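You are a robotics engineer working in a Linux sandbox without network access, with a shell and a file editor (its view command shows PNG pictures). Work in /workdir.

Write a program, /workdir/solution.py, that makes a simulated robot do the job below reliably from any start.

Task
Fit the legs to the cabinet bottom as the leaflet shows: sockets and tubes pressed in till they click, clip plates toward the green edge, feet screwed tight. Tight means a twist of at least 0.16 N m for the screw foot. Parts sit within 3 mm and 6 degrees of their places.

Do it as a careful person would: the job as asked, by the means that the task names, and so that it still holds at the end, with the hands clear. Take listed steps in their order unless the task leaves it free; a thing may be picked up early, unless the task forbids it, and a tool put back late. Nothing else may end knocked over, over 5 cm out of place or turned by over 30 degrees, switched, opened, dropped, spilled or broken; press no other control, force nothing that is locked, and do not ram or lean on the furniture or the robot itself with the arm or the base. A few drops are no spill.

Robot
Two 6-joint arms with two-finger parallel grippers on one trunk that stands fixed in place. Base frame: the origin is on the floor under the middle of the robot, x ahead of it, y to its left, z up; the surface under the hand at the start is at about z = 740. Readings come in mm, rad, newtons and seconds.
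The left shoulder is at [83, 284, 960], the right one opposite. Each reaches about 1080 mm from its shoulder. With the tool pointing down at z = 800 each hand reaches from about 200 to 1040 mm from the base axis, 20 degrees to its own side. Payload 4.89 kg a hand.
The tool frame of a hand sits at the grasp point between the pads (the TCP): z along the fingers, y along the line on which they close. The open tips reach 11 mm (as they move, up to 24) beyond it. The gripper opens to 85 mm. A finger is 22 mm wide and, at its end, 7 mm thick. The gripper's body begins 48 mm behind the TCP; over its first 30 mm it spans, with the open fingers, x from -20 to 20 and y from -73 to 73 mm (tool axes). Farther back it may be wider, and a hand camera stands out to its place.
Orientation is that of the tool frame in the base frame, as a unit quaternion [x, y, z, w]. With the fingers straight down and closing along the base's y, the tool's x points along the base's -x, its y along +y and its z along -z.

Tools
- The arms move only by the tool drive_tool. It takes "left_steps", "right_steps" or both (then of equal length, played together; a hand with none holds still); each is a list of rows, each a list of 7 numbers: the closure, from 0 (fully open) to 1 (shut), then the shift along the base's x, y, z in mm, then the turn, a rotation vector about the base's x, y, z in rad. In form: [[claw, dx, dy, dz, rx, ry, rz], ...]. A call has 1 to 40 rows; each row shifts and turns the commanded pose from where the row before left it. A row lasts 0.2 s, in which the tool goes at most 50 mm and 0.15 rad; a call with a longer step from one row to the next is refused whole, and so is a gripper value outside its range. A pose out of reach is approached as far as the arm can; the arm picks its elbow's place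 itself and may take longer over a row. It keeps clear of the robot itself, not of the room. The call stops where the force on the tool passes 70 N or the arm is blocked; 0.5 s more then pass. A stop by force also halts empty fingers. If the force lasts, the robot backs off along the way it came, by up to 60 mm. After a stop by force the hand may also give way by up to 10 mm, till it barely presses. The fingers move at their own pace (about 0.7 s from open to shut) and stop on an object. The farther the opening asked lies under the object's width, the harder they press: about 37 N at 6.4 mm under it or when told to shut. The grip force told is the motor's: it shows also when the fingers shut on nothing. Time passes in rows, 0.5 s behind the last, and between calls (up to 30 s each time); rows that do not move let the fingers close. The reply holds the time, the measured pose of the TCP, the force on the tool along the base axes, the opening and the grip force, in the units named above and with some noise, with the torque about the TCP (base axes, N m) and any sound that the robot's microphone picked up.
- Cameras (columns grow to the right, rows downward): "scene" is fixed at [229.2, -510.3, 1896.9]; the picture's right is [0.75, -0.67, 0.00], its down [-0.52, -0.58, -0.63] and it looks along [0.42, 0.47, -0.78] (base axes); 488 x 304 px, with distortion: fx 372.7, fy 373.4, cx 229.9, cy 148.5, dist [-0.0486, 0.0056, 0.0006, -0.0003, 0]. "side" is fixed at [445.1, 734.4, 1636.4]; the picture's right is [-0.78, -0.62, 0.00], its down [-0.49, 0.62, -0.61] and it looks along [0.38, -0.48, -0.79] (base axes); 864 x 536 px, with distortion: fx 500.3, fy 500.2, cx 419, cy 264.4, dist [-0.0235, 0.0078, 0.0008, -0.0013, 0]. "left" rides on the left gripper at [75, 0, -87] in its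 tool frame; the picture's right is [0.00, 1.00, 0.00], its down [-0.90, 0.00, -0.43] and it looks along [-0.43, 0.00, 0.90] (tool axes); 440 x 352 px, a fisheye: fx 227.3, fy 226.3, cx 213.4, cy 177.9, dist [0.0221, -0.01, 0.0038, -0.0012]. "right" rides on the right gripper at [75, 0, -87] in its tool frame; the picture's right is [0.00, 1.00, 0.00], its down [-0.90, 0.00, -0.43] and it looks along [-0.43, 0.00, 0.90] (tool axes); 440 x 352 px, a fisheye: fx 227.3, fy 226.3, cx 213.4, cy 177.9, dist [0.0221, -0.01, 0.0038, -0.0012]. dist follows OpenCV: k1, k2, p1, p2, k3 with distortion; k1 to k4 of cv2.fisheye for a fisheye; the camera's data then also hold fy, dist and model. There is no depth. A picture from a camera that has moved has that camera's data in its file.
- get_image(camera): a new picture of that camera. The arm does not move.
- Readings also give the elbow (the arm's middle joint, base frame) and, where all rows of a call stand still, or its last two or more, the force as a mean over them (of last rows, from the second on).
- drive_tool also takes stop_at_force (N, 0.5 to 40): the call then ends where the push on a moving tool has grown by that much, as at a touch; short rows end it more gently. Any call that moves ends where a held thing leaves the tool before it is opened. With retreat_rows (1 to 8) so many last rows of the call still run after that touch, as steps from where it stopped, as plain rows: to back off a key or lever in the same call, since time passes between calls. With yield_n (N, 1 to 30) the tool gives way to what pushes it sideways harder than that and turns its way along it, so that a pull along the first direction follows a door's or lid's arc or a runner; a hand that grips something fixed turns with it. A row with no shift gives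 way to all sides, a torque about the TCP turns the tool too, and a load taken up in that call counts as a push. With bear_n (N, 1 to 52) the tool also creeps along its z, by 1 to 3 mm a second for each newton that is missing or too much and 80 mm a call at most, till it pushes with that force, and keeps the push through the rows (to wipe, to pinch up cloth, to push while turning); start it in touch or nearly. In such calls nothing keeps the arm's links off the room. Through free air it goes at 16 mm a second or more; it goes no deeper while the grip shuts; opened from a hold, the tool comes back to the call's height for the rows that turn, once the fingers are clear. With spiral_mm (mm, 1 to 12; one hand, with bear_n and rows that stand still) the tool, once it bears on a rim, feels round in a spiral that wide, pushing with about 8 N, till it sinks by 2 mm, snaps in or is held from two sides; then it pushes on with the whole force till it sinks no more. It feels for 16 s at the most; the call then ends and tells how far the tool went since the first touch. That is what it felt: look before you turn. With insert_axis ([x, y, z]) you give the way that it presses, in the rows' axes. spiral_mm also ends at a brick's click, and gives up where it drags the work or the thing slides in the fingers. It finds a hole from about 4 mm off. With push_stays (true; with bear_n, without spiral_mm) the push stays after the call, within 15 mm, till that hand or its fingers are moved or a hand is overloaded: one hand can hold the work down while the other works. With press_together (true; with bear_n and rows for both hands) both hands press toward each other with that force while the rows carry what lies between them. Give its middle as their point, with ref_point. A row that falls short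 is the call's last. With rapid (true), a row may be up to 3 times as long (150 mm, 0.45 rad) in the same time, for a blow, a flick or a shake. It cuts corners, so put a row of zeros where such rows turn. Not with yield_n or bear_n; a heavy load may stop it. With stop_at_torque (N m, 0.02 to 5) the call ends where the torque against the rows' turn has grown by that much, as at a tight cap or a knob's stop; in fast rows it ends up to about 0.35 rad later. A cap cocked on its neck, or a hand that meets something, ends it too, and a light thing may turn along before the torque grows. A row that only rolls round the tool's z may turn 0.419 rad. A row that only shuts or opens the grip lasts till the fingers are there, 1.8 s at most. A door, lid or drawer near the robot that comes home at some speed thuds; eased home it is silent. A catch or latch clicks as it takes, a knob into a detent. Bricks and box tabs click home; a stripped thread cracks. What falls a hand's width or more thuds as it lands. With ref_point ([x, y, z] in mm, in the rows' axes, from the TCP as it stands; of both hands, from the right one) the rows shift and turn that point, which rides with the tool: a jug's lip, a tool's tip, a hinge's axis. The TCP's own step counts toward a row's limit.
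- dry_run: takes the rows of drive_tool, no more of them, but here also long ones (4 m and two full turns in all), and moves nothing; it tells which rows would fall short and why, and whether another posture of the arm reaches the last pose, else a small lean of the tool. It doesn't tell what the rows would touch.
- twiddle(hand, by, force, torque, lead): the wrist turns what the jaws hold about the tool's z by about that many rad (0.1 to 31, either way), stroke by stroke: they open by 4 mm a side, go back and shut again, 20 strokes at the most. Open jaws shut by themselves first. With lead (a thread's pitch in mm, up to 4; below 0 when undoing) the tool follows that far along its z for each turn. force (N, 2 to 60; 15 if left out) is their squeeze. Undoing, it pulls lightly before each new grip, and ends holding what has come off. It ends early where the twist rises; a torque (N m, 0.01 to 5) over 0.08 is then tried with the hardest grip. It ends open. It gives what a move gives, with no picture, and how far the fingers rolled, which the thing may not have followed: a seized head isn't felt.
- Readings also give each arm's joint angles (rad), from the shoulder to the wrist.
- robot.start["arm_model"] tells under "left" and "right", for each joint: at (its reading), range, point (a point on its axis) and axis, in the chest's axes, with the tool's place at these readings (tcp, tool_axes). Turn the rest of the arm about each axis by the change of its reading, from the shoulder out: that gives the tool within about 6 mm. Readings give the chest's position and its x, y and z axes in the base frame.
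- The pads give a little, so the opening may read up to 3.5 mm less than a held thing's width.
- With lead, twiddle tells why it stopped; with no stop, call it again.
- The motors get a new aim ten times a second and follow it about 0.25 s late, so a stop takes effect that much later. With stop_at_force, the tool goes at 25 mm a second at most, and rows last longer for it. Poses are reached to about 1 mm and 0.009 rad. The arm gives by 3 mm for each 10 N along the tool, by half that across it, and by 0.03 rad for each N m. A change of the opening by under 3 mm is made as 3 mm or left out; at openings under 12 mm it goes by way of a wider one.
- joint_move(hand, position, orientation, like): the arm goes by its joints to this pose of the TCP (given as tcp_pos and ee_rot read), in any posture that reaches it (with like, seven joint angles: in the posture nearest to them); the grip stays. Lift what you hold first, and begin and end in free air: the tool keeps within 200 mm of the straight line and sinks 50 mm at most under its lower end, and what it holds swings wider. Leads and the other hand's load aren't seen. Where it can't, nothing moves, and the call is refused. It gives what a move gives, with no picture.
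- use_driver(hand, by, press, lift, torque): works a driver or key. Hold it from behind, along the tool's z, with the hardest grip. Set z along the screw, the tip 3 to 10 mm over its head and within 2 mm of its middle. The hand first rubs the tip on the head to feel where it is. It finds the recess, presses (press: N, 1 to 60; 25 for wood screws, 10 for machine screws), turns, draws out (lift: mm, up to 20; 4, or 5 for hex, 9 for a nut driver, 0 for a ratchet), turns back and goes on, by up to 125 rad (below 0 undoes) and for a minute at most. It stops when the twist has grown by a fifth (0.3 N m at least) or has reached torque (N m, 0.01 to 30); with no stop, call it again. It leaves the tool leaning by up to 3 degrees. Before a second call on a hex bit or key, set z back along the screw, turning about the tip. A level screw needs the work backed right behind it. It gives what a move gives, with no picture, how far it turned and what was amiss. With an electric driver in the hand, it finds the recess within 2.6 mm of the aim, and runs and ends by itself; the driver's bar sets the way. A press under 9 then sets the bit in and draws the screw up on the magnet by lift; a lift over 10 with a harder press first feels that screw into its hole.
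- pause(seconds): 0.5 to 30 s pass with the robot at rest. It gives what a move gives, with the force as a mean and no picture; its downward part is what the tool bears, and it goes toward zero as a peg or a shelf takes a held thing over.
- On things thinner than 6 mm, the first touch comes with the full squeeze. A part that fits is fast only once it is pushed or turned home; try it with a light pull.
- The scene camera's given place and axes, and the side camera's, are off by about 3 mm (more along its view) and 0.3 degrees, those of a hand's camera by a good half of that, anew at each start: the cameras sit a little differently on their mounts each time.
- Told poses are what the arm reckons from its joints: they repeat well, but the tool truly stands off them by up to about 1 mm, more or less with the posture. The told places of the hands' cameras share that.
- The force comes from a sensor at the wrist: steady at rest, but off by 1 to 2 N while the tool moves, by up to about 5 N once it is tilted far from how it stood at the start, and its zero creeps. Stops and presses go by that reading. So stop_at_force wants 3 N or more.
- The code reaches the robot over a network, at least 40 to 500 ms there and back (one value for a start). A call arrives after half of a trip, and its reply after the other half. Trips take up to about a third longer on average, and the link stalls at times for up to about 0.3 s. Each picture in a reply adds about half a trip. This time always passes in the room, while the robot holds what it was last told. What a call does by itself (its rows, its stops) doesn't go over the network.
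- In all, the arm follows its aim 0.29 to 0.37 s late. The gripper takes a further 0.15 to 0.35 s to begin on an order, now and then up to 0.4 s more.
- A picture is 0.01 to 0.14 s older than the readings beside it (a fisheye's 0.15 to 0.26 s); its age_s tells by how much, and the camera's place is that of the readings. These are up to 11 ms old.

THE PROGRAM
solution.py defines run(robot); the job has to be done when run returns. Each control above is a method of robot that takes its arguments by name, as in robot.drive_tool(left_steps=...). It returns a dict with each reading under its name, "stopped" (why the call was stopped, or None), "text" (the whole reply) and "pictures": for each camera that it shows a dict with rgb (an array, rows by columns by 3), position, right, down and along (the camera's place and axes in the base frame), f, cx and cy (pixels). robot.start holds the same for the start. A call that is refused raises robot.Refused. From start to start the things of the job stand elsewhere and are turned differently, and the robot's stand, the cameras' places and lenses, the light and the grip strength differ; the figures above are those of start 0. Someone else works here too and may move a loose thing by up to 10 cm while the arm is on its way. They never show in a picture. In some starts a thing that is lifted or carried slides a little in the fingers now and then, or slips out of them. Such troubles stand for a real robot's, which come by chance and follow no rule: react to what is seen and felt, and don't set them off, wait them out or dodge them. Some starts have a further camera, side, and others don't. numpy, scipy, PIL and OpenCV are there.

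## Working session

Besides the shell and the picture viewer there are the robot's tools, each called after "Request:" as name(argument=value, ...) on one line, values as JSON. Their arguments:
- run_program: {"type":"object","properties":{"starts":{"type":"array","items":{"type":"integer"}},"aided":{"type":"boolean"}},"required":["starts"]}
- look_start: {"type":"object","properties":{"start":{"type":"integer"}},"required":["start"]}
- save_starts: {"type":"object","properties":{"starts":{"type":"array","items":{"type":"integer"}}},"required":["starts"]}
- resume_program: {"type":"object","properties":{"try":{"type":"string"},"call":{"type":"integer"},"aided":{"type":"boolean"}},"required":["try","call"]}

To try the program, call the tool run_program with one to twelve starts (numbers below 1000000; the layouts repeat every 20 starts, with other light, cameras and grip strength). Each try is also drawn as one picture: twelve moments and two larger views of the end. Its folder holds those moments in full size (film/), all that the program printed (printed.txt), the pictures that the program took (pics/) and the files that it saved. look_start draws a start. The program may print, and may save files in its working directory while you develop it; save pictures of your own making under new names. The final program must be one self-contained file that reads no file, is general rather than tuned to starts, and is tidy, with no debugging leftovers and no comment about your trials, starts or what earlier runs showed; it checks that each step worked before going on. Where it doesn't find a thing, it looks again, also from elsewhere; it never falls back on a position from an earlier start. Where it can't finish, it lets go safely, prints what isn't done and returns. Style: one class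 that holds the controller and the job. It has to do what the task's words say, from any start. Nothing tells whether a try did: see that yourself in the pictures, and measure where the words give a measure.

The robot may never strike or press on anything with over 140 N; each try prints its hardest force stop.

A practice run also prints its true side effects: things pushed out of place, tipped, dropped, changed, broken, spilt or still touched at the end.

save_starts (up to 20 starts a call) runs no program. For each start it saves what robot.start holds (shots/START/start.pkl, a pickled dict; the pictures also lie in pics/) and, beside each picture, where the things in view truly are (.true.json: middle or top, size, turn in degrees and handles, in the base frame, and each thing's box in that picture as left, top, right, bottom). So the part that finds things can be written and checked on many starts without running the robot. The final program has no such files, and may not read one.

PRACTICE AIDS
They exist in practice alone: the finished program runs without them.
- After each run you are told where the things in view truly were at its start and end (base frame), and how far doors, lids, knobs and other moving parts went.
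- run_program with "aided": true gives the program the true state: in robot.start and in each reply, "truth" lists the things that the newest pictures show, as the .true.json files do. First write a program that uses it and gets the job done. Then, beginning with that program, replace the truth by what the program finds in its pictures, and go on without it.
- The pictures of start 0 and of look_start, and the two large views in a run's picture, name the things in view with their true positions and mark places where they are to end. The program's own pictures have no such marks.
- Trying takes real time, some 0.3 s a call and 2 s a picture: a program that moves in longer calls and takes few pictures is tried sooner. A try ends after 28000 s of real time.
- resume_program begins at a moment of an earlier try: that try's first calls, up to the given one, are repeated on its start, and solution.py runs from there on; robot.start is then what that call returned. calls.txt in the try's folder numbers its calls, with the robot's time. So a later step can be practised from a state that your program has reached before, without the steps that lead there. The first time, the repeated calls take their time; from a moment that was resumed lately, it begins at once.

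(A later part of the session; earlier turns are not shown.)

```bash
cd /workdir; cat src/00_head.py src/05_init.py src/10_geom.py src/20_see.py
```

```text
"""Fits four legs to a cabinet bottom: sockets, tubes, kickboard clips, feet.

Lengths are in mm, angles in rad, forces in N. A hand pose is [x, y, z, yaw, pitch]: the jaws close along a level
line, yaw turns the hand about the vertical and pitch leans the fingers forward. A part's frame has its origin
under it on its axis, with z along that axis.
"""
from types import SimpleNamespace

import cv2
import numpy as np
from scipy.spatial.transform import Rotation

UP = np.array([0.0, 0.0, 1.0])
DEG = np.pi / 180
HANDS = ("left", "right")
TABLE_GUESS = 740.0
FULL_OPENING = 85.0
CAMERA_MOUNT = {"position": (75, 0, -87), "right": (0, 1, 0), "down": (-0.9, 0, -0.43), "along": (-0.43, 0, 0.9)}
EDGE_BIAS = 0.2
LEAST_GAP = 2.5
TRAVEL_GAP = 14.0
FLOOR_BONUS = 10.0
TIP_GAP = 2.0
LEAST_SLACK = 6.0
APPROACH = 70.0
LEAVE = 50.0
LIFT = 25.0
RELEASE = 18.0
HOVER = 18.0
GRASP_PITCHES = np.array([-65, -55, -45, -35, -25, -15, -8, 0, 5, 10, 15, 20, 25, 30, 35, 40, 45, 50, 55, 60, 65]) * DEG
MOST_PITCH = 68 * DEG
WALL_ROOM = 18.0
TOUCH = 4.0
SIDE_STIFFNESS = 6.7
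PRESS = 50.0
HARDEST_PRESS = 52.0
TRIES = 6
MOST_TURNS = 7
THREAD_PITCH = 3.0
TIGHT = 0.26
# Hand poses over the table on the left of the panel, in the panel's frame; mirrored for its right.
SURVEY_POSES = np.array([(-60, 110, 272, 0, 0), (-34, 305, 242, 0, 0), (26, 325, 232, 90 * DEG, 0),
                         (96, 355, 232, 0, 10 * DEG), (26, 345, 232, -90 * DEG, 0)])
SURVEY_SHIFTS = ((0, 0), (-60, 60), (60, 40), (-90, -80))
LEAFLET_LEAN = 27 * DEG
LEAFLET_HEIGHT = 310.0

# The cabinet bottom in its own frame: origin in the middle of its top face, green edge toward -x.
PANEL_HALF = np.array([133.0, 250.0])
PANEL_THICKNESS = 18.0
GREEN_WIDTH = 6.0
LEG_SPOTS = {"rear left": (83.0, 190.0), "front left": (-81.0, 190.0),
             "rear right": (83.0, -190.0), "front right": (-81.0, -190.0)}
PEG_PATTERN = np.array([[20.0, 20.0], [-20.0, 20.0], [-20.0, -20.0], [20.0, -20.0]])

# The parts in the leaflet's order, and their heights over the panel's top: where each first meets its leg, how far it
# then sinks without force and where it ends.
ENTRY = {"socket": 0.0, "tube": 30.0, "clip": 130.0, "foot": 130.0}
REST = {"socket": -6.0, "tube": 7.0, "clip": 30.0, "foot": 122.0}
SEAT = {"socket": -10.0, "tube": 6.0, "clip": 30.0, "foot": 110.0}
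CLIP_BORE = 17.0
CLIP_TIP = 14 * DEG

# How much of a part's outline has to lie on edges, and how much of it has to look solid, for it to count as seen.
LEAST_SHARE = {"socket": 0.4, "tube": 0.4, "clip": 0.33, "foot": 0.4}
LEAST_SHARE_FITTED = {"socket": 0.4, "tube": 0.3, "clip": 0.2, "foot": 0.4}
LEAST_FILL = {"socket": 0.7, "tube": 0.6, "clip": 0.3, "foot": 0.7}

# The pads close on the anchor, where the part has that width, and go past it by the bite, but not under the ledge.
# The hand stands at this yaw to the part or whole steps from it. The grips on its ring only move a clip about.
GRIPS = {
    "socket": SimpleNamespace(anchor=(0, 0, 29), width=41.5, bite=18, ledge=13, yaw=0, step=90 * DEG),
    "tube": SimpleNamespace(anchor=(0, 0, 100), width=33.5, bite=17, ledge=0, yaw=0, step=10 * DEG),
    "clip": SimpleNamespace(anchor=(-28, 0, 9), width=44, bite=18, ledge=0, yaw=0, step=180 * DEG),
    "foot": SimpleNamespace(anchor=(0, 0, 33), width=56, bite=13, ledge=0, yaw=0, step=10 * DEG),
}
RING_GRIPS = (SimpleNamespace(anchor=(0, 0, 9), width=40, bite=18, ledge=0, yaw=0, step=180 * DEG),
              SimpleNamespace(anchor=(-21, 0, 15), width=18, bite=5, ledge=0, yaw=90 * DEG, step=180 * DEG))

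# Shapes are unions of rounded boxes: x, y, yaw, half length, half width, corner radius, bottom, top.
SHAPES = {
    "panel": [(0, 0, 0, *PANEL_HALF, 0, -PANEL_THICKNESS, 0)],
    "socket": [(0, 0, 0, 27.9, 27.9, 0, 10, 13), (0, 0, 0, 0, 0, 19.9, 13, 40)]
    + [(x, y, 0, 0, 0, 3, 0, 10) for x, y in PEG_PATTERN],
    "tube": [(0, 0, 0, 0, 0, 16.3, 0, 122.6)],
    "clip": [(-28.1, 0, 0, 2.2, 21.9, 0, 0.4, 17.4), (-22, 0, 0, 5, 8.5, 0, 0.4, 17.4)]
    + [(18.7 * np.cos(a), 18.7 * np.sin(a), a, 1.7, 5.6, 0, 0.4, 17.4) for a in np.arange(52, 309, 32) * DEG],
    "foot": [(0, 0, 0, 0, 0, 27.8, 28, 40), (0, 0, 0, 0, 0, 19.9, 0, 28)],
}
# The clip's ground plan: half of it from the plate round the open ring, then the whole.
CLIP_HALF = [(-30.3, 0), (-30.3, -21.7), (-25.8, -21.7), (-25.8, -8.5)]
CLIP_HALF += [(radius * np.cos(a), radius * np.sin(a)) for radius, ends in ((20.7, (-155.8, -36)), (17.1, (-36, -174)))
              for a in np.linspace(*ends, 12) * DEG]
CLIP_CONTOUR = np.vstack([CLIP_HALF, np.array(CLIP_HALF[:0:-1]) * [1, -1]])


class LegFitter:
    """Controller and job in one: it sees with the hand cameras, plans with a model of the cell and feels its way."""

    def __init__(self, robot):
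        self.robot = robot
        self.reply = robot.start
        self.table = TABLE_GUESS
        self.table_span = self.panel = None
        self.walls, self.stands, self.loose = [], [], []
        self.surveyed = self.clicked = False
        self.legs = [SimpleNamespace(name=name, spot=np.array(spot), fitted=[], done=[])
                     for name, spot in LEG_SPOTS.items()]
        self.arms = {hand: self.read_arm(hand) for hand in HANDS}
        for hand in HANDS:
            self.take_aim(hand)

    def read_arm(self, hand):
        """An arm's state, with its link lengths taken from the robot's own model."""
        start = self.robot.start
        model, chest = start["arm_model"][hand], np.array(start["chest axes"], float)
        points = np.array([*model["point"], model["tcp"]]) @ chest + start["chest position"]
        axes = np.array(model["axis"]) @ chest
        wrist = points[6] + axes[6] * ((points[5] - points[6]) @ axes[6])
        normal = axes[1] * np.sign(np.cross(points[4] - points[0], axes[1])[2])
        upper, fore = (np.linalg.norm(np.cross(points[b] - points[a], normal)) for a, b in ((1, 3), (3, 4)))
        return SimpleNamespace(
            base=points[0], upper=upper, fore=fore, offset=(wrist - points[0]) @ normal,
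            link=abs((wrist - points[4]) @ axes[5]), length=np.linalg.norm(points[7] - wrist),
            roll_limit=model["range"][6][1], winding=np.sign([axes[0, 2], axes[6] @ (wrist - points[7])]),
            opening=start[hand + "_width"], claw=0.0, held=None, held_width=0.0, parked=False,
            mount=np.array(CAMERA_MOUNT["position"], float), wood=np.array([200.0, 170.0, 130.0]),
            bias=np.zeros(3), level=None, pictures=0, pose=np.zeros(5), aim=None)

    # ------------------------------------------------------------------ geometry

    @staticmethod
    def about_z(angle):
        c, s = np.cos(angle), np.sin(angle)
        return np.array([[c, -s, 0.0], [s, c, 0.0], [0.0, 0.0, 1.0]])

    @staticmethod
    def wrap(angle, period=2 * np.pi):
        return (angle + period / 2) % period - period / 2

    @staticmethod
    def tool_axes(pose):
        """Rotation matrices of hand poses; their columns are the tool's x, y and z."""
        cy, sy, cp, sp = np.cos(pose[..., 3]), np.sin(pose[..., 3]), np.cos(pose[..., 4]), np.sin(pose[..., 4])
        rows = [[-cp * cy, -sy, sp * cy], [-cp * sy, cy, sp * sy], [-sp, 0 * sp, -cp]]
        return np.stack([np.stack(row, -1) for row in rows], -2)

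    @staticmethod
    def tip_reach(opening):
        """How far the fingertips stand beyond the TCP."""
        return np.sqrt(57.0 ** 2 - (opening / 2 - 6.5) ** 2) - 33.3

    @staticmethod
    def make(kind, pos, rot, shape=None):
        shape = np.array(SHAPES[kind] if shape is None else shape, float)
        return SimpleNamespace(kind=kind, pos=np.array(pos, float), rot=np.array(rot, float), shape=shape)

    def corners(self, box, sides=32):
        """Vertices of one rounded box of a shape."""
        x, y, yaw, half_x, half_y, radius, bottom, top = box
        count = sides if radius else 4
        angle = (np.arange(count) + 0.5) * 2 * np.pi / count
        ring = np.stack([np.cos(angle), np.sin(angle), 0 * angle], 1)
        ring = (np.sign(ring) * [half_x, half_y, 0] + radius * ring) @ self.about_z(yaw).T + [x, y, 0]
        return np.vstack([ring + bottom * UP, ring + top * UP])

    @staticmethod
    def distance(thing, points):
        """Signed distance from points to a thing."""
        local = (points - thing.pos) @ thing.rot
        nearest = np.inf
        for x, y, yaw, half_x, half_y, radius, bottom, top in thing.shape:
            dx, dy = local[..., 0] - x, local[..., 1] - y
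            u = np.abs(dx * np.cos(yaw) + dy * np.sin(yaw)) - half_x
            v = np.abs(dy * np.cos(yaw) - dx * np.sin(yaw)) - half_y
            side = np.hypot(np.maximum(u, 0), np.maximum(v, 0)) + np.minimum(np.maximum(u, v), 0) - radius
            end = np.abs(local[..., 2] - (bottom + top) / 2) - (top - bottom) / 2
            gap = np.hypot(np.maximum(side, 0), np.maximum(end, 0)) + np.minimum(np.maximum(side, end), 0)
            nearest = np.minimum(nearest, gap)
        return nearest

    @staticmethod
    def middle(thing):
        return thing.pos + thing.rot[:, 2] * (thing.shape[:, 6].min() + thing.shape[:, 7].max()) / 2

    def jaws(self, tcp, tool, opening):
        """The gripper as its camera sees it, extruded along the closing line: four boxes of fingertips, then links."""
        gap, tip = opening / 2, self.tip_reach(opening)
        half = [(tip - 19, 6.6, 13.3, 3.7, gap - 0.1, gap + 6.2), (tip - 26.3, 7, 11, 3, gap + 5, gap + 10),
                (tip - 46, 11, 7, 0, gap, gap + 15), (-78, 12, 27, 0, gap + 8, 56 + 0.22 * opening)]
        half += [(z, 19, 5, 0, y - 5, y + 8) for z, y in np.linspace([tip - 54, gap + 4], [-72, 16], 4)]
        half += [(-75, 20, 21, 0, 0, 30)]
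        shape = [(0, z, 0, wide, long, radius, *sorted((side * inner, side * outer)))
                 for z, wide, long, radius, inner, outer in half for side in (-1, 1)]
        return self.make("jaws", tcp, tool[:, [0, 2, 1]] * [1, 1, -1], shape)

    # ------------------------------------------------------------------ pictures

    @staticmethod
    def camera_axes(picture):
        u, _, v = np.linalg.svd(np.array([picture["right"], picture["down"], picture["along"]], float).T)
        return u @ v

    def make_view(self, hand, picture):
        """Wraps a hand camera's picture with its calibrated place and the maps that the searches use."""
        arm = self.arms[hand]
        tool = self.camera_axes(picture) @ self.camera_axes(CAMERA_MOUNT).T
        tcp = np.asarray(picture["position"], float) - tool @ CAMERA_MOUNT["position"]
        view = SimpleNamespace(picture=picture, tool=tool, tcp=tcp, origin=tcp + tool @ arm.mount,
                               axes=self.camera_axes(picture))
        rgb = cv2.GaussianBlur(np.asarray(picture["rgb"], np.float32), (0, 0), 0.7)
        rows, columns = np.indices(rgb.shape[:2])
        view.lit = np.hypot(columns - picture["cx"], rows - picture["cy"]) < 1.07 * picture["f"]
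        view.seen = view.lit & ~self.paint(view, self.jaws(tcp, tool, arm.opening), 4)
        red, green, blue = np.moveaxis(rgb, 2, 0)
        woody = view.seen & (red > 1.25 * blue) & (red > green) & (red > 0.55 * np.percentile(red[view.seen], 95))
        if woody.sum() > 3000:
            arm.wood = np.median(rgb[woody], axis=0)
        red, green, blue = np.moveaxis(rgb / arm.wood.astype(np.float32), 2, 0)
        view.light = (red + green) / 2
        view.warm = (1.45 * red - blue) / 0.45
        view.wood = (blue < 1.15 * red) & (red > 0.45) & (green < 1.1 * red)
        view.green = (green > 1.3 * red) & (green > 0.93 * blue) & (green > 0.3)
        bare = np.maximum((view.warm - 0.25) / 0.35, (view.light - 0.95) / 0.15)
        view.solid = np.clip(1 - bare, 0, 1)
        return view

    @staticmethod
    def project(view, points):
        lens, local = view.picture, (points - view.origin) @ view.axes
        radius = np.maximum(np.hypot(local[..., 0], local[..., 1]), 1e-9)
        angle = np.arctan2(radius, local[..., 2])
        bent = angle * np.polyval([*lens["dist"][3::-1], 1], np.minimum(angle, 1.3) ** 2)
        return local[..., :2] * (bent / radius)[..., None] * [lens["f"], lens["fy"]] + [lens["cx"], lens["cy"]]

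    @staticmethod
    def on_level(view, pixels, height):
        """Where the rays through these pixels meet a level plane."""
        lens = view.picture
        flat = (pixels - [lens["cx"], lens["cy"]]) / [lens["f"], lens["fy"]]
        bent = angle = np.maximum(np.linalg.norm(flat, axis=-1, keepdims=True), 1e-9)
        for _ in range(6):
            angle = bent / np.polyval([*lens["dist"][3::-1], 1], angle ** 2)
        rays = np.concatenate([flat * np.sin(angle) / bent, np.cos(angle)], -1) @ view.axes.T
        return view.origin + rays * (height - view.origin[2]) / np.minimum(rays[..., 2:], -1e-3)

    @staticmethod
    def sample(image, pixels):
        grid = pixels.reshape(len(pixels), -1, 2).astype(np.float32)
        values = cv2.remap(np.asarray(image, np.float32), grid[..., 0], grid[..., 1], cv2.INTER_LINEAR)
        return values.reshape(pixels.shape[:-1])

    def paint(self, view, thing, margin):
        """The pixels that a thing covers, widened by a margin."""
        mask = np.zeros(view.lit.shape, np.uint8)
        for box in thing.shape:
            corners = self.corners(box, 16)
            bottom, top = np.split(corners, 2)
            points = np.vstack([corners, (bottom + top) / 2]) @ thing.rot.T + thing.pos
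            cv2.fillConvexPoly(mask, cv2.convexHull(self.project(view, points).round().astype(np.int32)), 1)
        return cv2.dilate(mask, cv2.getStructuringElement(cv2.MORPH_ELLIPSE, (2 * margin + 1,) * 2)) > 0

    def outline(self, view, thing):
        """Points on a thing's silhouette, about 3 pixels apart, with their pixels and outward normals."""
        eye = (view.origin - thing.pos) @ thing.rot
        ahead = (self.middle(thing) - view.origin) @ thing.rot
        ahead /= np.linalg.norm(ahead)
        across = np.cross(view.axes[:, 1] @ thing.rot, ahead)
        across /= np.linalg.norm(across)
        basis = np.stack([across, np.cross(ahead, across), ahead], 1)

        def flatten(points):
            local = (points - eye) @ basis
            return view.picture["f"] * local[:, :2] / np.maximum(local[:, 2:], 1.0)

        points, tangents, owners, hulls = [], [], [], []
        for number, box in enumerate(thing.shape):
            corners = self.corners(box)
            ring = corners[cv2.convexHull(flatten(corners).astype(np.float32), returnPoints=False)[:, 0]]
            flat = flatten(ring)
            edges, steps = np.roll(flat, -1, 0) - flat, np.roll(ring, -1, 0) - ring
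            lengths = np.maximum(np.linalg.norm(edges, axis=1), 1e-6)
            normals = np.stack([edges[:, 1], -edges[:, 0]], 1) / lengths[:, None]
            hulls.append((normals, (normals * flat).sum(1)))
            ends = np.cumsum(lengths)
            marks = np.arange(1.5, ends[-1], max(3.0, ends[-1] / 400))
            edge = np.searchsorted(ends, marks)
            points.append(ring[edge] + steps[edge] * (1 - (ends[edge] - marks) / lengths[edge])[:, None])
            tangents.append(steps[edge] / lengths[edge, None])
            owners.append(np.full(len(edge), number))
        points, tangents, owners = np.vstack(points), np.vstack(tangents), np.concatenate(owners)
        flat, keep = flatten(points), np.ones(len(points), bool)
        for number, (normals, offsets) in enumerate(hulls):
            keep &= (owners == number) | ((flat @ normals.T - offsets).max(1) > np.where(owners < number, -0.3, 0.3))
        return self.edge_marks(view, thing, points[keep], tangents[keep])

    def clip_edges(self, view, clip):
        """Like outline, for a clip: its top may be as bright as the ground, so only its dark sides are followed."""
        eye, (bottom, top) = (view.origin - clip.pos) @ clip.rot, clip.shape[0, 6:]
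        corners, rise = np.column_stack([CLIP_CONTOUR, np.full(len(CLIP_CONTOUR), bottom)]), (top - bottom) * UP
        sides = np.roll(corners, -1, 0) - corners
        facing = (np.cross(sides, UP) * (eye - corners)).sum(1) > 0
        strokes = [stroke for corner, side in zip(corners[facing], sides[facing])
                   for stroke in ((corner, side), (corner + side + rise, -side))]
        strokes += [(corner + rise, -rise) if after else (corner, rise)
                    for corner, before, after in zip(corners, np.roll(facing, 1), facing) if before != after]
        counts = [max(round(np.linalg.norm(way) / 2), 1) for _, way in strokes]
        points = np.array([start + way * (i + 0.5) / n for (start, way), n in zip(strokes, counts) for i in range(n)])
        tangents = np.repeat([way / np.linalg.norm(way) for _, way in strokes], counts, 0)
        sight = ((eye - points) * ((top - points[:, 2:]) / np.maximum(eye[2] - points[:, 2:], top)))[:, None]
        apart, skew = corners - points[:, None], np.cross(sight, sides)[..., 2] + 1e-9
        far, along = np.cross(apart, sides)[..., 2] / skew, np.cross(apart, sight)[..., 2] / skew
        shown = ~np.any((far > 0.02) & (far < 1) & (along > 0) & (along < 1), 1)
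        return self.edge_marks(view, clip, points[shown], -tangents[shown])

    def edge_marks(self, view, thing, points, tangents):
        """Points on a thing's edges in the room and in a view, and the normals there from dark to light."""
        points, tangents = points @ thing.rot.T + thing.pos, tangents @ thing.rot.T
        pixels = self.project(view, points)
        along = self.project(view, points + 0.1 * tangents) - pixels
        return points, pixels, np.stack([along[:, 1], -along[:, 0]], 1) / np.linalg.norm(along, axis=1)[:, None]

    def find_edges(self, image, pixels, normals, reach):
        """For each outline point the way along its normal to the best step from dark to light, and its size."""
        steps = np.arange(-reach - 1.5, reach + 1.6, 0.5)
        profiles = self.sample(image, pixels[:, None] + steps[:, None] * normals[:, None])
        rise, where = profiles[:, 4:] - profiles[:, :-4], steps[2:-2]
        peaks = (rise[:, 1:-1] >= rise[:, :-2]) & (rise[:, 1:-1] > rise[:, 2:])
        best = (rise[:, 1:-1] * peaks * np.exp(-0.5 * (where[1:-1] / reach) ** 2)).argmax(1)
        row = np.arange(len(best))
        before, peak, after = rise[row, best], rise[row, best + 1], rise[row, best + 2]
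        shift = 0.25 * (after - before) / np.maximum(2 * peak - before - after, 1e-6)
        return where[best + 1] + np.clip(shift, -0.5, 0.5), peak * peaks[row, best]

    def fit(self, thing, views, freedom, reaches=(6, 4, 3, 2, 2)):
        """Moves a thing till its silhouette lies on the edges in the views; returns the share that does.

        Each row of freedom is a way that it may move (shift, turn), as large as that move is likely to be."""
        freedom = np.asarray(freedom, float)
        total, share = np.zeros(len(freedom) + 1), 0.0
        for reach in reaches:
            centre = self.middle(thing)
            slopes, misses, sizes = [], [], []
            for view in views:
                points, pixels, normals = (self.clip_edges if thing.kind == "clip" else self.outline)(view, thing)
                seen = self.sample(view.seen, pixels) > 0.99
                if seen.sum() < 8:
                    continue
                points, pixels, normals = points[seen], pixels[seen], normals[seen]
                miss, size = self.find_edges(view.light, pixels, normals, reach)
                moves = freedom[:, None, :3] + np.cross(freedom[:, None, 3:], points - centre)
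                slope = ((self.project(view, points + 0.01 * moves) - pixels) * normals).sum(2).T / 0.01
                slopes.append(np.column_stack([slope, np.full(len(slope), EDGE_BIAS)]))
                misses.append(miss - total[-1] * EDGE_BIAS)
                sizes.append(size)
            if not slopes:
                return 0.0
            slope, miss, size = np.vstack(slopes), np.concatenate(misses), np.concatenate(sizes)
            trust, step = np.clip((size - 0.03) / 0.1, 0, 1), np.zeros(len(total))
            for width in (reach, reach / 2, reach / 4):
                weight = trust / (1 + ((miss - slope @ step) / width) ** 2) ** 2
                step = np.linalg.solve(slope.T * weight @ slope + np.eye(len(total)), slope.T * weight @ miss - total)
            total += step
            move = step[:-1] @ freedom
            turn = Rotation.from_rotvec(move[3:]).as_matrix()
            thing.pos, thing.rot = centre + turn @ (thing.pos - centre) + move[:3], turn @ thing.rot
            share = float(np.mean(trust * np.exp(-((miss - slope @ step) / 0.9) ** 2)))
            thing.bias = total[-1] * EDGE_BIAS
        return share

    def calibrate(self, hand, views):
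        """Finds how the camera sits on the hand from where its pictures show the open fingertips."""
        arm, first = self.arms[hand], views[0]
        tips, links = (self.jaws(first.tcp, first.tool, arm.opening) for _ in range(2))
        tips.shape, links.shape = tips.shape[:4], links.shape[4:]
        seen = first.lit & ~self.paint(first, links, 10)
        stack = [SimpleNamespace(**{**vars(first), "seen": seen, "light": view.light}) for view in views]
        share = self.fit(tips, stack, 2.0 * np.eye(6)[:3], (12, 8, 5, 3, 2, 2))
        if share > 0.4:
            arm.mount = (first.origin - tips.pos) @ first.tool
        self.dbg = tips, stack[0]
        return share
```

```bash
cd /workdir; cat src/30_panel.py src/40_parts.py src/50_plan.py
```

```text
    # ------------------------------------------------------------------ the panel

    def hole_marks(self, view):
        """Pixel centres of the small dark dots on white ground."""
        ground = cv2.morphologyEx(view.light, cv2.MORPH_CLOSE, cv2.getStructuringElement(cv2.MORPH_ELLIPSE, (19, 19)))
        depth = 1 - view.light / np.maximum(ground, 0.05)
        count, labels, stats, _ = cv2.connectedComponentsWithStats(((depth > 0.17) & view.seen).astype(np.uint8))
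        marks = []
        for label in range(1, count):
            left, top, width, height, area = stats[label]
            if min(left, top) < 3 or max(width, height) > 24 or area < max(5, 0.55 * width * height):
                continue
            window = np.s_[top - 3:top + height + 3, left - 3:left + width + 3]
            own = labels[window] == label
            if not view.seen[window].all() or np.any(labels[window][~own]) or depth[window].max() < 0.28:
                continue
            weight = np.clip(depth[window] / depth[window].max() - 0.3, 0, 0.4) * own
            rows, columns = np.indices(weight.shape)
            marks.append([np.average(columns, weights=weight) + left - 3, np.average(rows, weights=weight) + top - 3])
        return np.reshape(marks, (-1, 2))

    def find_panel(self, views):
        """Places the panel by its green edge: the line that most green lies on, with white on one side of it."""
        points = np.vstack([self.on_level(view, np.argwhere(view.green & view.seen)[:, ::-1].astype(float),
                                          self.table + PANEL_THICKNESS) for view in views])
        points = points[np.linalg.norm(points[:, :2], axis=1) < 1400]
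        if len(points) < 150:
            return False
        on_line = np.zeros(len(points), bool)
        for yaw in np.arange(0, 180, 0.5) * DEG:
            bins = np.round((points @ self.about_z(yaw)[:, 0] + 1400) / 4).astype(int)
            near = np.abs(bins - np.convolve(np.bincount(bins), np.ones(3), "same").argmax()) <= 2
            on_line = near if near.sum() > on_line.sum() else on_line
        points = points[on_line]
        along = np.r_[np.linalg.svd(points[:, :2] - points[:, :2].mean(0), full_matrices=False)[2][0], 0]
        marks = np.sort(points @ along)
        counts = np.searchsorted(marks, marks + 2 * PANEL_HALF[1] + 6) - np.arange(len(marks))
        low, high = marks[counts.argmax()], marks[counts.argmax() + counts.max() - 1]
        if high - low < 2 * PANEL_HALF[1] - 25:
            return False
        edge = points.mean(0) + along * ((low + high) / 2 - points.mean(0) @ along)
        strip = edge + np.linspace(-220, 220, 23)[:, None] * along
        back = max((np.cross(along, UP), np.cross(UP, along)), key=lambda way: np.nanmean(
            self.stack_views(views, strip + 35 * way, [view.light - view.warm for view in views])))
        self.panel = self.make("panel", edge + back * (PANEL_HALF[0] - GREEN_WIDTH / 2),
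                               self.about_z(np.arctan2(back[1], back[0])))
        return True

    def match_holes(self, views, spots, freedom, gates):
        """Moves the panel till the holes at these spots lie on the dots in the views; returns how many do.

        Freedom is how far it is likely to be off in x, y, z and yaw."""
        holes = np.array([[*(spot + peg), 0] for spot in spots for peg in PEG_PATTERN])
        marks, total, matched = [self.hole_marks(view) for view in views], np.zeros(4), 0
        for gate in gates:
            points = holes @ self.panel.rot.T + self.panel.pos
            pivot, slopes, misses = points.mean(0), [], []
            for view, dots in zip(views, marks):
                for dot, point in zip(dots, self.on_level(view, dots, pivot[2])):
                    hole = points[np.linalg.norm(points - point, axis=1).argmin()]
                    if np.linalg.norm(hole - point) < gate:
                        moves = np.vstack([np.eye(3), np.cross(UP, hole - pivot)]) * np.array(freedom)[:, None]
                        slopes.append((self.project(view, hole + 0.01 * moves) - self.project(view, hole)).T / 0.01)
                        misses.append(dot - self.project(view, hole))
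            matched = len(slopes)
            if matched < 2:
                return 0
            slope, miss = np.vstack(slopes) / 0.4, np.concatenate(misses) / 0.4
            step = np.linalg.solve(slope.T @ slope + np.eye(4), slope.T @ miss - total)
            total += step
            turn = self.about_z(step[3] * freedom[3])
            self.panel.pos = pivot + turn @ (self.panel.pos - pivot) + step[:3] * freedom[:3]
            self.panel.rot = turn @ self.panel.rot
        return matched

    # ------------------------------------------------------------------ the table and what is on it

    def floor_under(self, points):
        """Height of the panel or the table under these points."""
        on_panel = np.all(np.abs((points - self.panel.pos) @ self.panel.rot)[..., :2] < PANEL_HALF, axis=-1)
        return np.where(on_panel, self.panel.pos[2], self.table)

    def grid(self, centre, half, cell):
        x, y = np.meshgrid(*(np.arange(-h, h, cell) + c for c, h in zip(centre, half)), indexing="ij")
        points = np.stack([x, y, 0 * x], -1)
        points[..., 2] = self.floor_under(points)
        return points

    def stack_views(self, views, points, images):
        """What each view's image holds at these points; NaN where the view doesn't show them."""
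        layers = []
        for view, image in zip(views, images):
            pixels = self.project(view, points)
            layers.append(np.where(self.sample(view.seen, pixels) > 0.99, self.sample(image, pixels), np.nan))
        return np.array(layers)

    def map_room(self, views):
        """Finds the table's extent and the leaflet; the arms keep out of the unknown room beside the table."""
        points = self.grid(self.panel.pos[:2], (600, 900), 5.0)
        wood = (self.stack_views(views, points, [view.wood for view in views]) > 0.9).any(0)
        flat = cv2.medianBlur((wood | (self.distance(self.panel, points) < 10)).astype(np.uint8), 5)
        labels = cv2.connectedComponents(flat)[1]
        top = labels == labels[labels.shape[0] // 2, labels.shape[1] // 2]
        self.table_span = np.array([np.percentile([row[mask, axis][end] for row, mask in zip(rows, masks) if mask.any()], 50 - 25 * side)
                                    for end, side in ((0, 1), (-1, -1))
                                    for axis, rows, masks in ((0, points.swapaxes(0, 1), top.T), (1, points, top))]).reshape(2, 2)
        (near, right), (far, left) = self.table_span
        self.walls = [self.make("wall", [(near + far) / 2, y, self.table], np.eye(3),
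                                [(0, 0, 0, (far - near) / 2 + 150, 200, 0, -300, 1000)])
                      for y in (right - WALL_ROOM - 200, left + WALL_ROOM + 200)]
        inside = np.all((points[..., :2] > self.table_span[0] + 10) & (points[..., :2] < self.table_span[1] - 10), -1)
        covered = inside & ~top & (self.distance(self.panel, points) > 10)
        bulk = cv2.morphologyEx(covered.astype(np.uint8), cv2.MORPH_OPEN, np.ones((7, 7)))
        count, labels, stats, _ = cv2.connectedComponentsWithStats(bulk)
        self.stands = []
        self.dbg = covered, wood
        for label in range(1, count):
            if stats[label, cv2.CC_STAT_AREA] * 25 < 30000:
                continue
            blob = labels == label
            front = np.array([column[mask][0] for column, mask in zip(points.swapaxes(0, 1), blob.T) if mask.any()])
            core = front[len(front) // 5:-len(front) // 5]
            rot = self.about_z(-np.arctan(np.polyfit(core[:, 1], core[:, 0], 1)[0]))
            local = (points[blob] - core.mean(0)) @ rot
            sides = np.percentile(local[local[:, 0] < 60, 1], [0, 100])
            lean = Rotation.from_rotvec([0, LEAFLET_LEAN, 0]).as_matrix()
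            self.stands.append(self.make("leaflet", core.mean(0), rot @ lean,
                                         [(100, sides.mean(), 0, 106, np.ptp(sides) / 2 + 8, 0, -20, LEAFLET_HEIGHT)]))

    def rest_poses(self, kind):
        """The ways in which a part may rest on a level top, as parts resting about the origin."""
        yaws = {"socket": np.arange(0, 90, 15), "clip": np.arange(0, 360, 15)}.get(kind, [0])
        poses = [self.make(kind, [0, 0, 0], self.about_z(yaw * DEG)) for yaw in yaws]
        if kind == "tube":
            for yaw in np.arange(0, 180, 12) * DEG:
                rot = self.about_z(yaw) @ Rotation.from_rotvec([0, np.pi / 2, 0]).as_matrix()
                poses.append(self.make(kind, 16.6 * UP - 62 * rot[:, 2], rot))
        return poses

    def on_top(self, thing, shift, turn):
        """The freedom of a thing that rests on a level top."""
        round_about_up = thing.kind in ("tube", "foot") and abs(thing.rot[2, 2]) > 0.9
        return np.diag([shift, shift, 0.7, 0, 0, 0 if round_about_up else turn])[[0, 1, 2, 5]]

    def propose(self, views, points, kinds):
        """Parts that may stand on this grid, by how well the space that is solid in all views matches them."""
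        cell = points[1, 0, 0] - points[0, 0, 0]
        solid = [view.solid for view in views]
        slices = {z: np.fmin.reduce(self.stack_views(views, points + z * UP, solid)) for z in (13, 30, 70, 110)}
        grey = self.stack_views(views, points + 17 * UP, [view.solid * np.clip(view.light / 0.25 - 1.5, 0, 1) for view in views])
        grey = np.nansum(grey, 0) / np.maximum(np.isfinite(grey).sum(0), 1)
        offsets = np.arange(-30, 31) * cell
        patch = np.stack([*np.meshgrid(offsets, offsets, indexing="ij"), np.zeros((61, 61))], -1)
        free = np.all((points[..., :2] > self.table_span[0] + 10) & (points[..., :2] < self.table_span[1] - 10), -1)
        for stand in self.stands:
            free &= self.distance(stand, points) > 5
        found = []
        for kind in kinds:
            poses, scores = self.rest_poses(kind), []
            for pose in poses:
                levels = []
                for z, image in ({17: grey} if kind == "clip" else slices).items():
                    gap = self.distance(pose, patch + z * UP)
                    core, band = gap < 0, (gap > 4) & (gap < 10)
                    if core.any():
                        kernel = core / core.sum() - 0.7 * band / band.sum()
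                        levels.append(cv2.filter2D(np.nan_to_num(image).astype(np.float32), -1, kernel.astype(np.float32)))
                scores.append(np.mean(levels, 0))
            for group in {round(pose.rot[2, 2]) for pose in poses}:
                members = [i for i, pose in enumerate(poses) if round(pose.rot[2, 2]) == group]
                stack = np.array([scores[i] for i in members])
                best = stack.max(0) * free
                peaks = (best == cv2.dilate(best, np.ones((13, 13)))) & (best > (0.12 if kind == "clip" else 0.42))
                for i, j in sorted(np.argwhere(peaks), key=lambda at: -best[at[0], at[1]])[:16]:
                    pose = poses[members[stack[:, i, j].argmax()]]
                    found += [self.make(kind, points[i, j] + pose.pos, self.about_z(turn * DEG) @ pose.rot)
                              for turn in ((0, 30, 60) if kind == "socket" else (0,))]
        return found

    def near_views(self, thing, views):
        """The few views that show a thing best."""
        def cost(view):
            middle = self.middle(thing)
            hidden = self.sample(view.seen, self.project(view, middle[None]))[0] < 0.99
            return np.linalg.norm(middle - view.origin) + 1000 * hidden
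        return [view for view in sorted(views, key=cost)[:4] if cost(view) < 600]

    def find_parts(self, views, centre, half, kinds=tuple(SEAT)):
        """The loose parts that the views show about this centre."""
        candidates = self.propose(views, self.grid(centre[:2], half, 2.5), kinds)
        for thing in candidates:
            thing.share = self.fit(thing, self.near_views(thing, views), self.on_top(thing, 5, 0.2))
        self.dbg = candidates
        found = []
        for thing in sorted(candidates, key=lambda thing: -thing.share):
            if thing.share > LEAST_SHARE[thing.kind] and all(np.linalg.norm((self.middle(thing) - self.middle(other))[:2]) > 32 for other in found):
                found.append(thing)
        return found

    # ------------------------------------------------------------------ planning

    def seated(self, kind, leg, height=None):
        """A part as it sits on a leg, or at another height over the panel on that leg's axis."""
        local = [*leg.spot, SEAT[kind] if height is None else height]
        return self.make(kind, self.panel.pos + self.panel.rot @ local, self.panel.rot)

    def hand_spheres(self, opening):
        """Spheres (x, y, z, radius) that cover the hand, in its tool frame."""
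        gap, tip, outer = opening / 2, self.tip_reach(opening), 54 + 0.22 * opening
        quarter = [(7.5, gap + 3.5, tip - 3.5, 3.5), (2.5, gap + 3.5, tip - 3.5, 3.5), (5.5, gap + 5.5, tip - 13, 5.5),
                   (5.5, gap + 5.5, tip - 23, 5.5), (5.5, gap + 6, tip - 33, 6), (7, gap + 8, tip - 45, 9),
                   (12, gap / 2 + 10, -55, 8), (5, (gap + outer) / 2, -52, 11), (5, outer - 10, -56, 11),
                   (5, outer - 14, -80, 13), (8, 9, -60, 12), (6, 24, -70, 15)]
        spheres = [(x * a, y * b, z, radius) for x, y, z, radius in quarter for a in (-1, 1) for b in (-1, 1)]
        return np.array(spheres + [(0, 0, -110, 42), (0, 0, -150, 42), (0, 0, -195, 44), (82, 0, -100, 24),
                                   (54, 0, -104, 20), (-42, -9, -101, 22), (-42, 9, -101, 22)])

    def posture(self, hand, poses):
        """The reach that is left at these poses (below 0 where they can't be taken) and spheres along the arm."""
        arm, tool = self.arms[hand], self.tool_axes(poses)
        wrist = poses[:, :3] - arm.length * tool[:, :, 2] - arm.base
        radius = np.maximum(np.hypot(wrist[:, 0], wrist[:, 1]), 200)
        azimuth = np.arctan2(wrist[:, 1], wrist[:, 0]) - np.arcsin(arm.offset / radius)
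        normal = np.stack([-np.sin(azimuth), np.cos(azimuth), 0 * azimuth], 1)
        link = np.cross(tool[:, :, 2], normal)
        bend = np.maximum(np.linalg.norm(link, axis=1), 1e-6)
        link /= bend[:, None]
        joint = wrist - arm.link * link - arm.offset * normal
        span = np.linalg.norm(joint, axis=1)
        roll = np.arctan2(-(link * tool[:, :, 1]).sum(1), -(link * tool[:, :, 0]).sum(1))
        roll = poses[:, 3] - azimuth + self.wrap(roll - poses[:, 3] + azimuth)
        slack = np.minimum(arm.upper + arm.fore - span, span - 220)
        slack = np.where((np.abs(roll) < arm.roll_limit - 0.12) & (bend > 0.45), slack, -1.0)
        along = (arm.upper ** 2 - arm.fore ** 2 + span ** 2) / (2 * span)
        rise = np.sqrt(np.maximum(arm.upper ** 2 - along ** 2, 0))
        elbow = (along[:, None] * joint + rise[:, None] * np.cross(joint, normal)) / span[:, None]
        centres = [wrist, wrist - arm.link * link, joint + 0.45 * arm.offset * normal, joint - 0.1 * arm.offset * normal]
        centres += [joint + (elbow - joint) * share for share in (0.2, 0.4, 0.6, 0.8, 1.0)]
        return slack, np.stack(centres, 1) + arm.base, np.array([54, 50, 42, 41, 40, 40, 42, 48, 60])

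    def clearance(self, hand, poses, opening, held=None, loose=None):
        """The least gap from arm, hand and held part to the cell at each pose, and the reach that is left."""
        poses = np.reshape(poses, (-1, 5))
        slack, centres, radii = self.posture(hand, poses)
        spheres = self.hand_spheres(opening)
        if held is not None:
            points = np.vstack([self.corners(box, 8) for box in held.shape])
            points = np.vstack([points, points * [1, 1, 0.5]]) @ held.rot.T + held.pos
            spheres = np.vstack([spheres, np.column_stack([points, np.ones(len(points))])])
        centres = np.hstack([centres, poses[:, None, :3] + spheres[:, :3] @ self.tool_axes(poses).swapaxes(1, 2)])
        radii = np.broadcast_to(np.r_[radii, spheres[:, 3]], centres.shape[:2])
        gaps = centres[..., 2] - self.table - radii + FLOOR_BONUS
        if self.panel is not None:
            above = centres[..., 2] - radii > self.panel.pos[2]
            gaps = np.minimum(gaps, self.distance(self.panel, centres) - radii + FLOOR_BONUS * above)
        for thing in self.walls + self.stands:
            gaps = np.minimum(gaps, self.distance(thing, centres) - radii)
        fitted = [self.seated(kind, leg) for leg in self.legs for kind in leg.fitted]
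        for thing in fitted + (self.loose if loose is None else loose):
            near = np.linalg.norm(centres - self.middle(thing), axis=2) - radii < 100
            gaps[near] = np.minimum(gaps[near], self.distance(thing, centres[near]) - radii[near])
        return gaps.min(1), slack

    @staticmethod
    def strain(gap, slack):
        """What it costs to come this close to things and to the end of the arm's reach."""
        cost = np.maximum(14 - gap, 0) ** 2 / 40 + np.maximum(28 - slack, 0) ** 2 / 100
        return np.where((gap > LEAST_GAP) & (slack > LEAST_SLACK), cost, np.inf)

    @staticmethod
    def line(start, end, step, turn=0.125):
        """Poses from the start (left out) to the end, in steps of at most this length and turn."""
        change = end - start
        count = int(np.ceil(max(np.linalg.norm(change[:3]) / step, np.hypot(*change[3:]) / turn, 1e-6)))
        return start + change * np.arange(1, count + 1)[:, None] / count

    def shifted(self, pose, shift=(0, 0, 0), back=0.0):
        """A pose moved by a shift, and back along its own fingers."""
        moved = np.array(pose, float)
        moved[..., :3] += np.asarray(shift) - back * self.tool_axes(moved)[..., 2]
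        return moved

    def route(self, hand, goal):
        """Corner poses of the lowest clear way to a goal: up, across and down."""
        arm = self.arms[hand]
        start, (gap, slack) = arm.pose, self.clearance(hand, [arm.pose, goal], arm.opening, arm.held)
        if slack[1] < LEAST_SLACK / 2 or gap[1] < min(gap[0], 1):
            return None
        home = np.r_[arm.base[0] + 560, arm.base[1] * 0.2 if hand == "right" else arm.base[1]]
        for room in (TRAVEL_GAP, LEAST_GAP):
            for pull in (0, 0.15, 0.5):
                for rise in (0, 15, 30, 50, 75, 100, 130, 170, 220):
                    height = max(start[2], goal[2]) + rise
                    ends = [np.r_[pose[:2], height, pose[3:]] for pose in (start, goal)]
                    inner = [np.r_[pose[:2] + pull * (home - pose[:2]), pose[2:]] for pose in ends]
                    for corners in ([ends[0], *inner, ends[1], goal], [*inner, goal])[:2 if pull else 1]:
                        stretches = [self.line(a, b, 12) for a, b in zip([start] + corners, corners)]
                        needs = [min(room, gap[0] - 1)] + [room] * (len(corners) - 2) + [min(room, gap[1] - 1)]
                        gaps, slack = self.clearance(hand, np.vstack(stretches), arm.opening, arm.held)
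                        if slack[1:].min() > LEAST_SLACK / 2 and np.all(gaps > np.repeat(needs, [len(s) for s in stretches])):
                            return corners
        return None

    def grasps(self, part, grip):
        """Hand poses that take a part: the jaws close across its axis, the fingertips stay off what is under them."""
        axis = part.rot[:, 2]
        lying = axis[2] ** 2 < 0.5
        way, step = (axis, np.pi) if lying else (part.rot[:, 0], grip.step)
        yaws = self.wrap(np.arctan2(way[1], way[0]) + grip.yaw, step) + step * np.arange(-20, 21)
        anchor = part.pos + part.rot @ grip.anchor
        floor = max(self.floor_under(anchor), 0 if lying else part.pos[2] + grip.ledge) + TIP_GAP
        poses = np.array([[*anchor, yaw, pitch] for yaw in yaws[np.abs(yaws) < 3.6] for pitch in GRASP_PITCHES])
        bite = np.minimum(grip.bite, (anchor[2] - floor - 11 * np.abs(np.sin(poses[:, 4]))) / np.cos(poses[:, 4]))
        poses[:, :3] += (bite - self.tip_reach(grip.width))[:, None] * self.tool_axes(poses)[:, :, 2]
        return poses[bite > -2]

    def in_hand(self, part, tcp, tool):
        return self.make(part.kind, (part.pos - tcp) @ tool, tool.T @ part.rot)

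    def in_room(self, held, tcp, tool):
        return self.make(held.kind, tcp + tool @ held.pos, tool @ held.rot)

    def holds_at(self, held, target):
        """Hand poses that stand the held part upright at a target, in each turn that is as good as the target's."""
        pitch = np.arctan2(-held.rot[0, 2], -held.rot[2, 2])
        level = self.tool_axes(np.array([0, 0, 0, 0, pitch])) @ held.rot
        step = 2 * np.pi if held.kind == "clip" else GRIPS[held.kind].step
        yaw = np.arctan2(target.rot[1, 0], target.rot[0, 0]) - np.arctan2(level[1, 0], level[0, 0])
        yaws = self.wrap(yaw, step) + step * np.arange(-20, 21)
        poses = np.array([[*target.pos, yaw, pitch] for yaw in yaws[np.abs(yaws) < 3.6]])
        poses[:, :3] -= self.tool_axes(poses) @ held.pos
        return poses

    def best_hold(self, hand, held, width, target, rise, loose=None):
        """The cost and the hand pose of the best way to lower the held part by that much onto a target."""
        poses = self.holds_at(held, target)
        if abs(poses[0, 4]) > MOST_PITCH:
            return np.inf, poses[0]
        samples = [self.shifted(poses, share * rise * UP) for share in (0, 0.25, 0.5, 0.75, 1)]
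        gap, slack = self.clearance(hand, samples, width, None, loose)
        cost = self.strain(gap.reshape(5, -1).min(0), slack.reshape(5, -1).min(0))
        gap, slack = self.clearance(hand, [poses, self.shifted(poses, back=LEAVE)], width + RELEASE, None, loose)
        cost += 0.3 * self.strain(gap.reshape(2, -1).min(0), slack.reshape(2, -1).min(0))
        heading = np.arctan2(*(target.pos - self.arms[hand].base)[1::-1]) / 2
        cost += (poses[:, 3] - heading) ** 2 + (poses[0, 4] / 0.35) ** 2
        return cost.min(), poses[cost.argmin()]

    def best_grasp(self, hand, part, grip, target, rise):
        """The cheapest plan to take a part so that it can be lowered onto a target; its cost is endless if none."""
        poses = self.grasps(part, grip)
        others = [thing for thing in self.loose if thing is not part]
        ways = []
        for spare, penalty in ((26, 0.0), (13, 1.0)):
            opening = min(grip.width + spare, FULL_OPENING)
            samples = [self.shifted(poses, back=back) for back in np.linspace(0, APPROACH, 5)]
            gap, slack = self.clearance(hand, samples, opening, None, others)
            own = self.clearance(hand, samples, opening, None, [part])[0]
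            gap = np.where(own > 1.5, gap, -1).reshape(5, -1).min(0)
            lifted = self.clearance(hand, self.shifted(poses, LIFT * UP), grip.width, None, others)
            cost = self.strain(np.minimum(gap, lifted[0]), np.minimum(slack.reshape(5, -1).min(0), lifted[1]))
            cost += penalty + 0.4 * poses[:, 3] ** 2 + (poses[:, 4] / 0.5) ** 2 + (poses[:, 4] < 0)
            ways += [(c, pose, opening) for c, pose in zip(cost, poses) if np.isfinite(c)]
        plan, holds = SimpleNamespace(hand=hand, part=part, grip=grip, cost=np.inf, pose=None, opening=None), {}
        for cost, pose, opening in sorted(ways, key=lambda way: way[0]):
            if cost >= plan.cost:
                break
            held = self.in_hand(part, pose[:3], self.tool_axes(pose))
            key = tuple(np.round(np.r_[held.rot[:, 2], held.rot[:, 0] * (part.kind == "clip")], 2))
            if key not in holds:
                holds[key] = self.best_hold(hand, held, grip.width, target, rise, others)[0]
            if cost + holds[key] < plan.cost:
                plan.cost, plan.pose, plan.opening = cost + holds[key], pose, opening
        return plan
```

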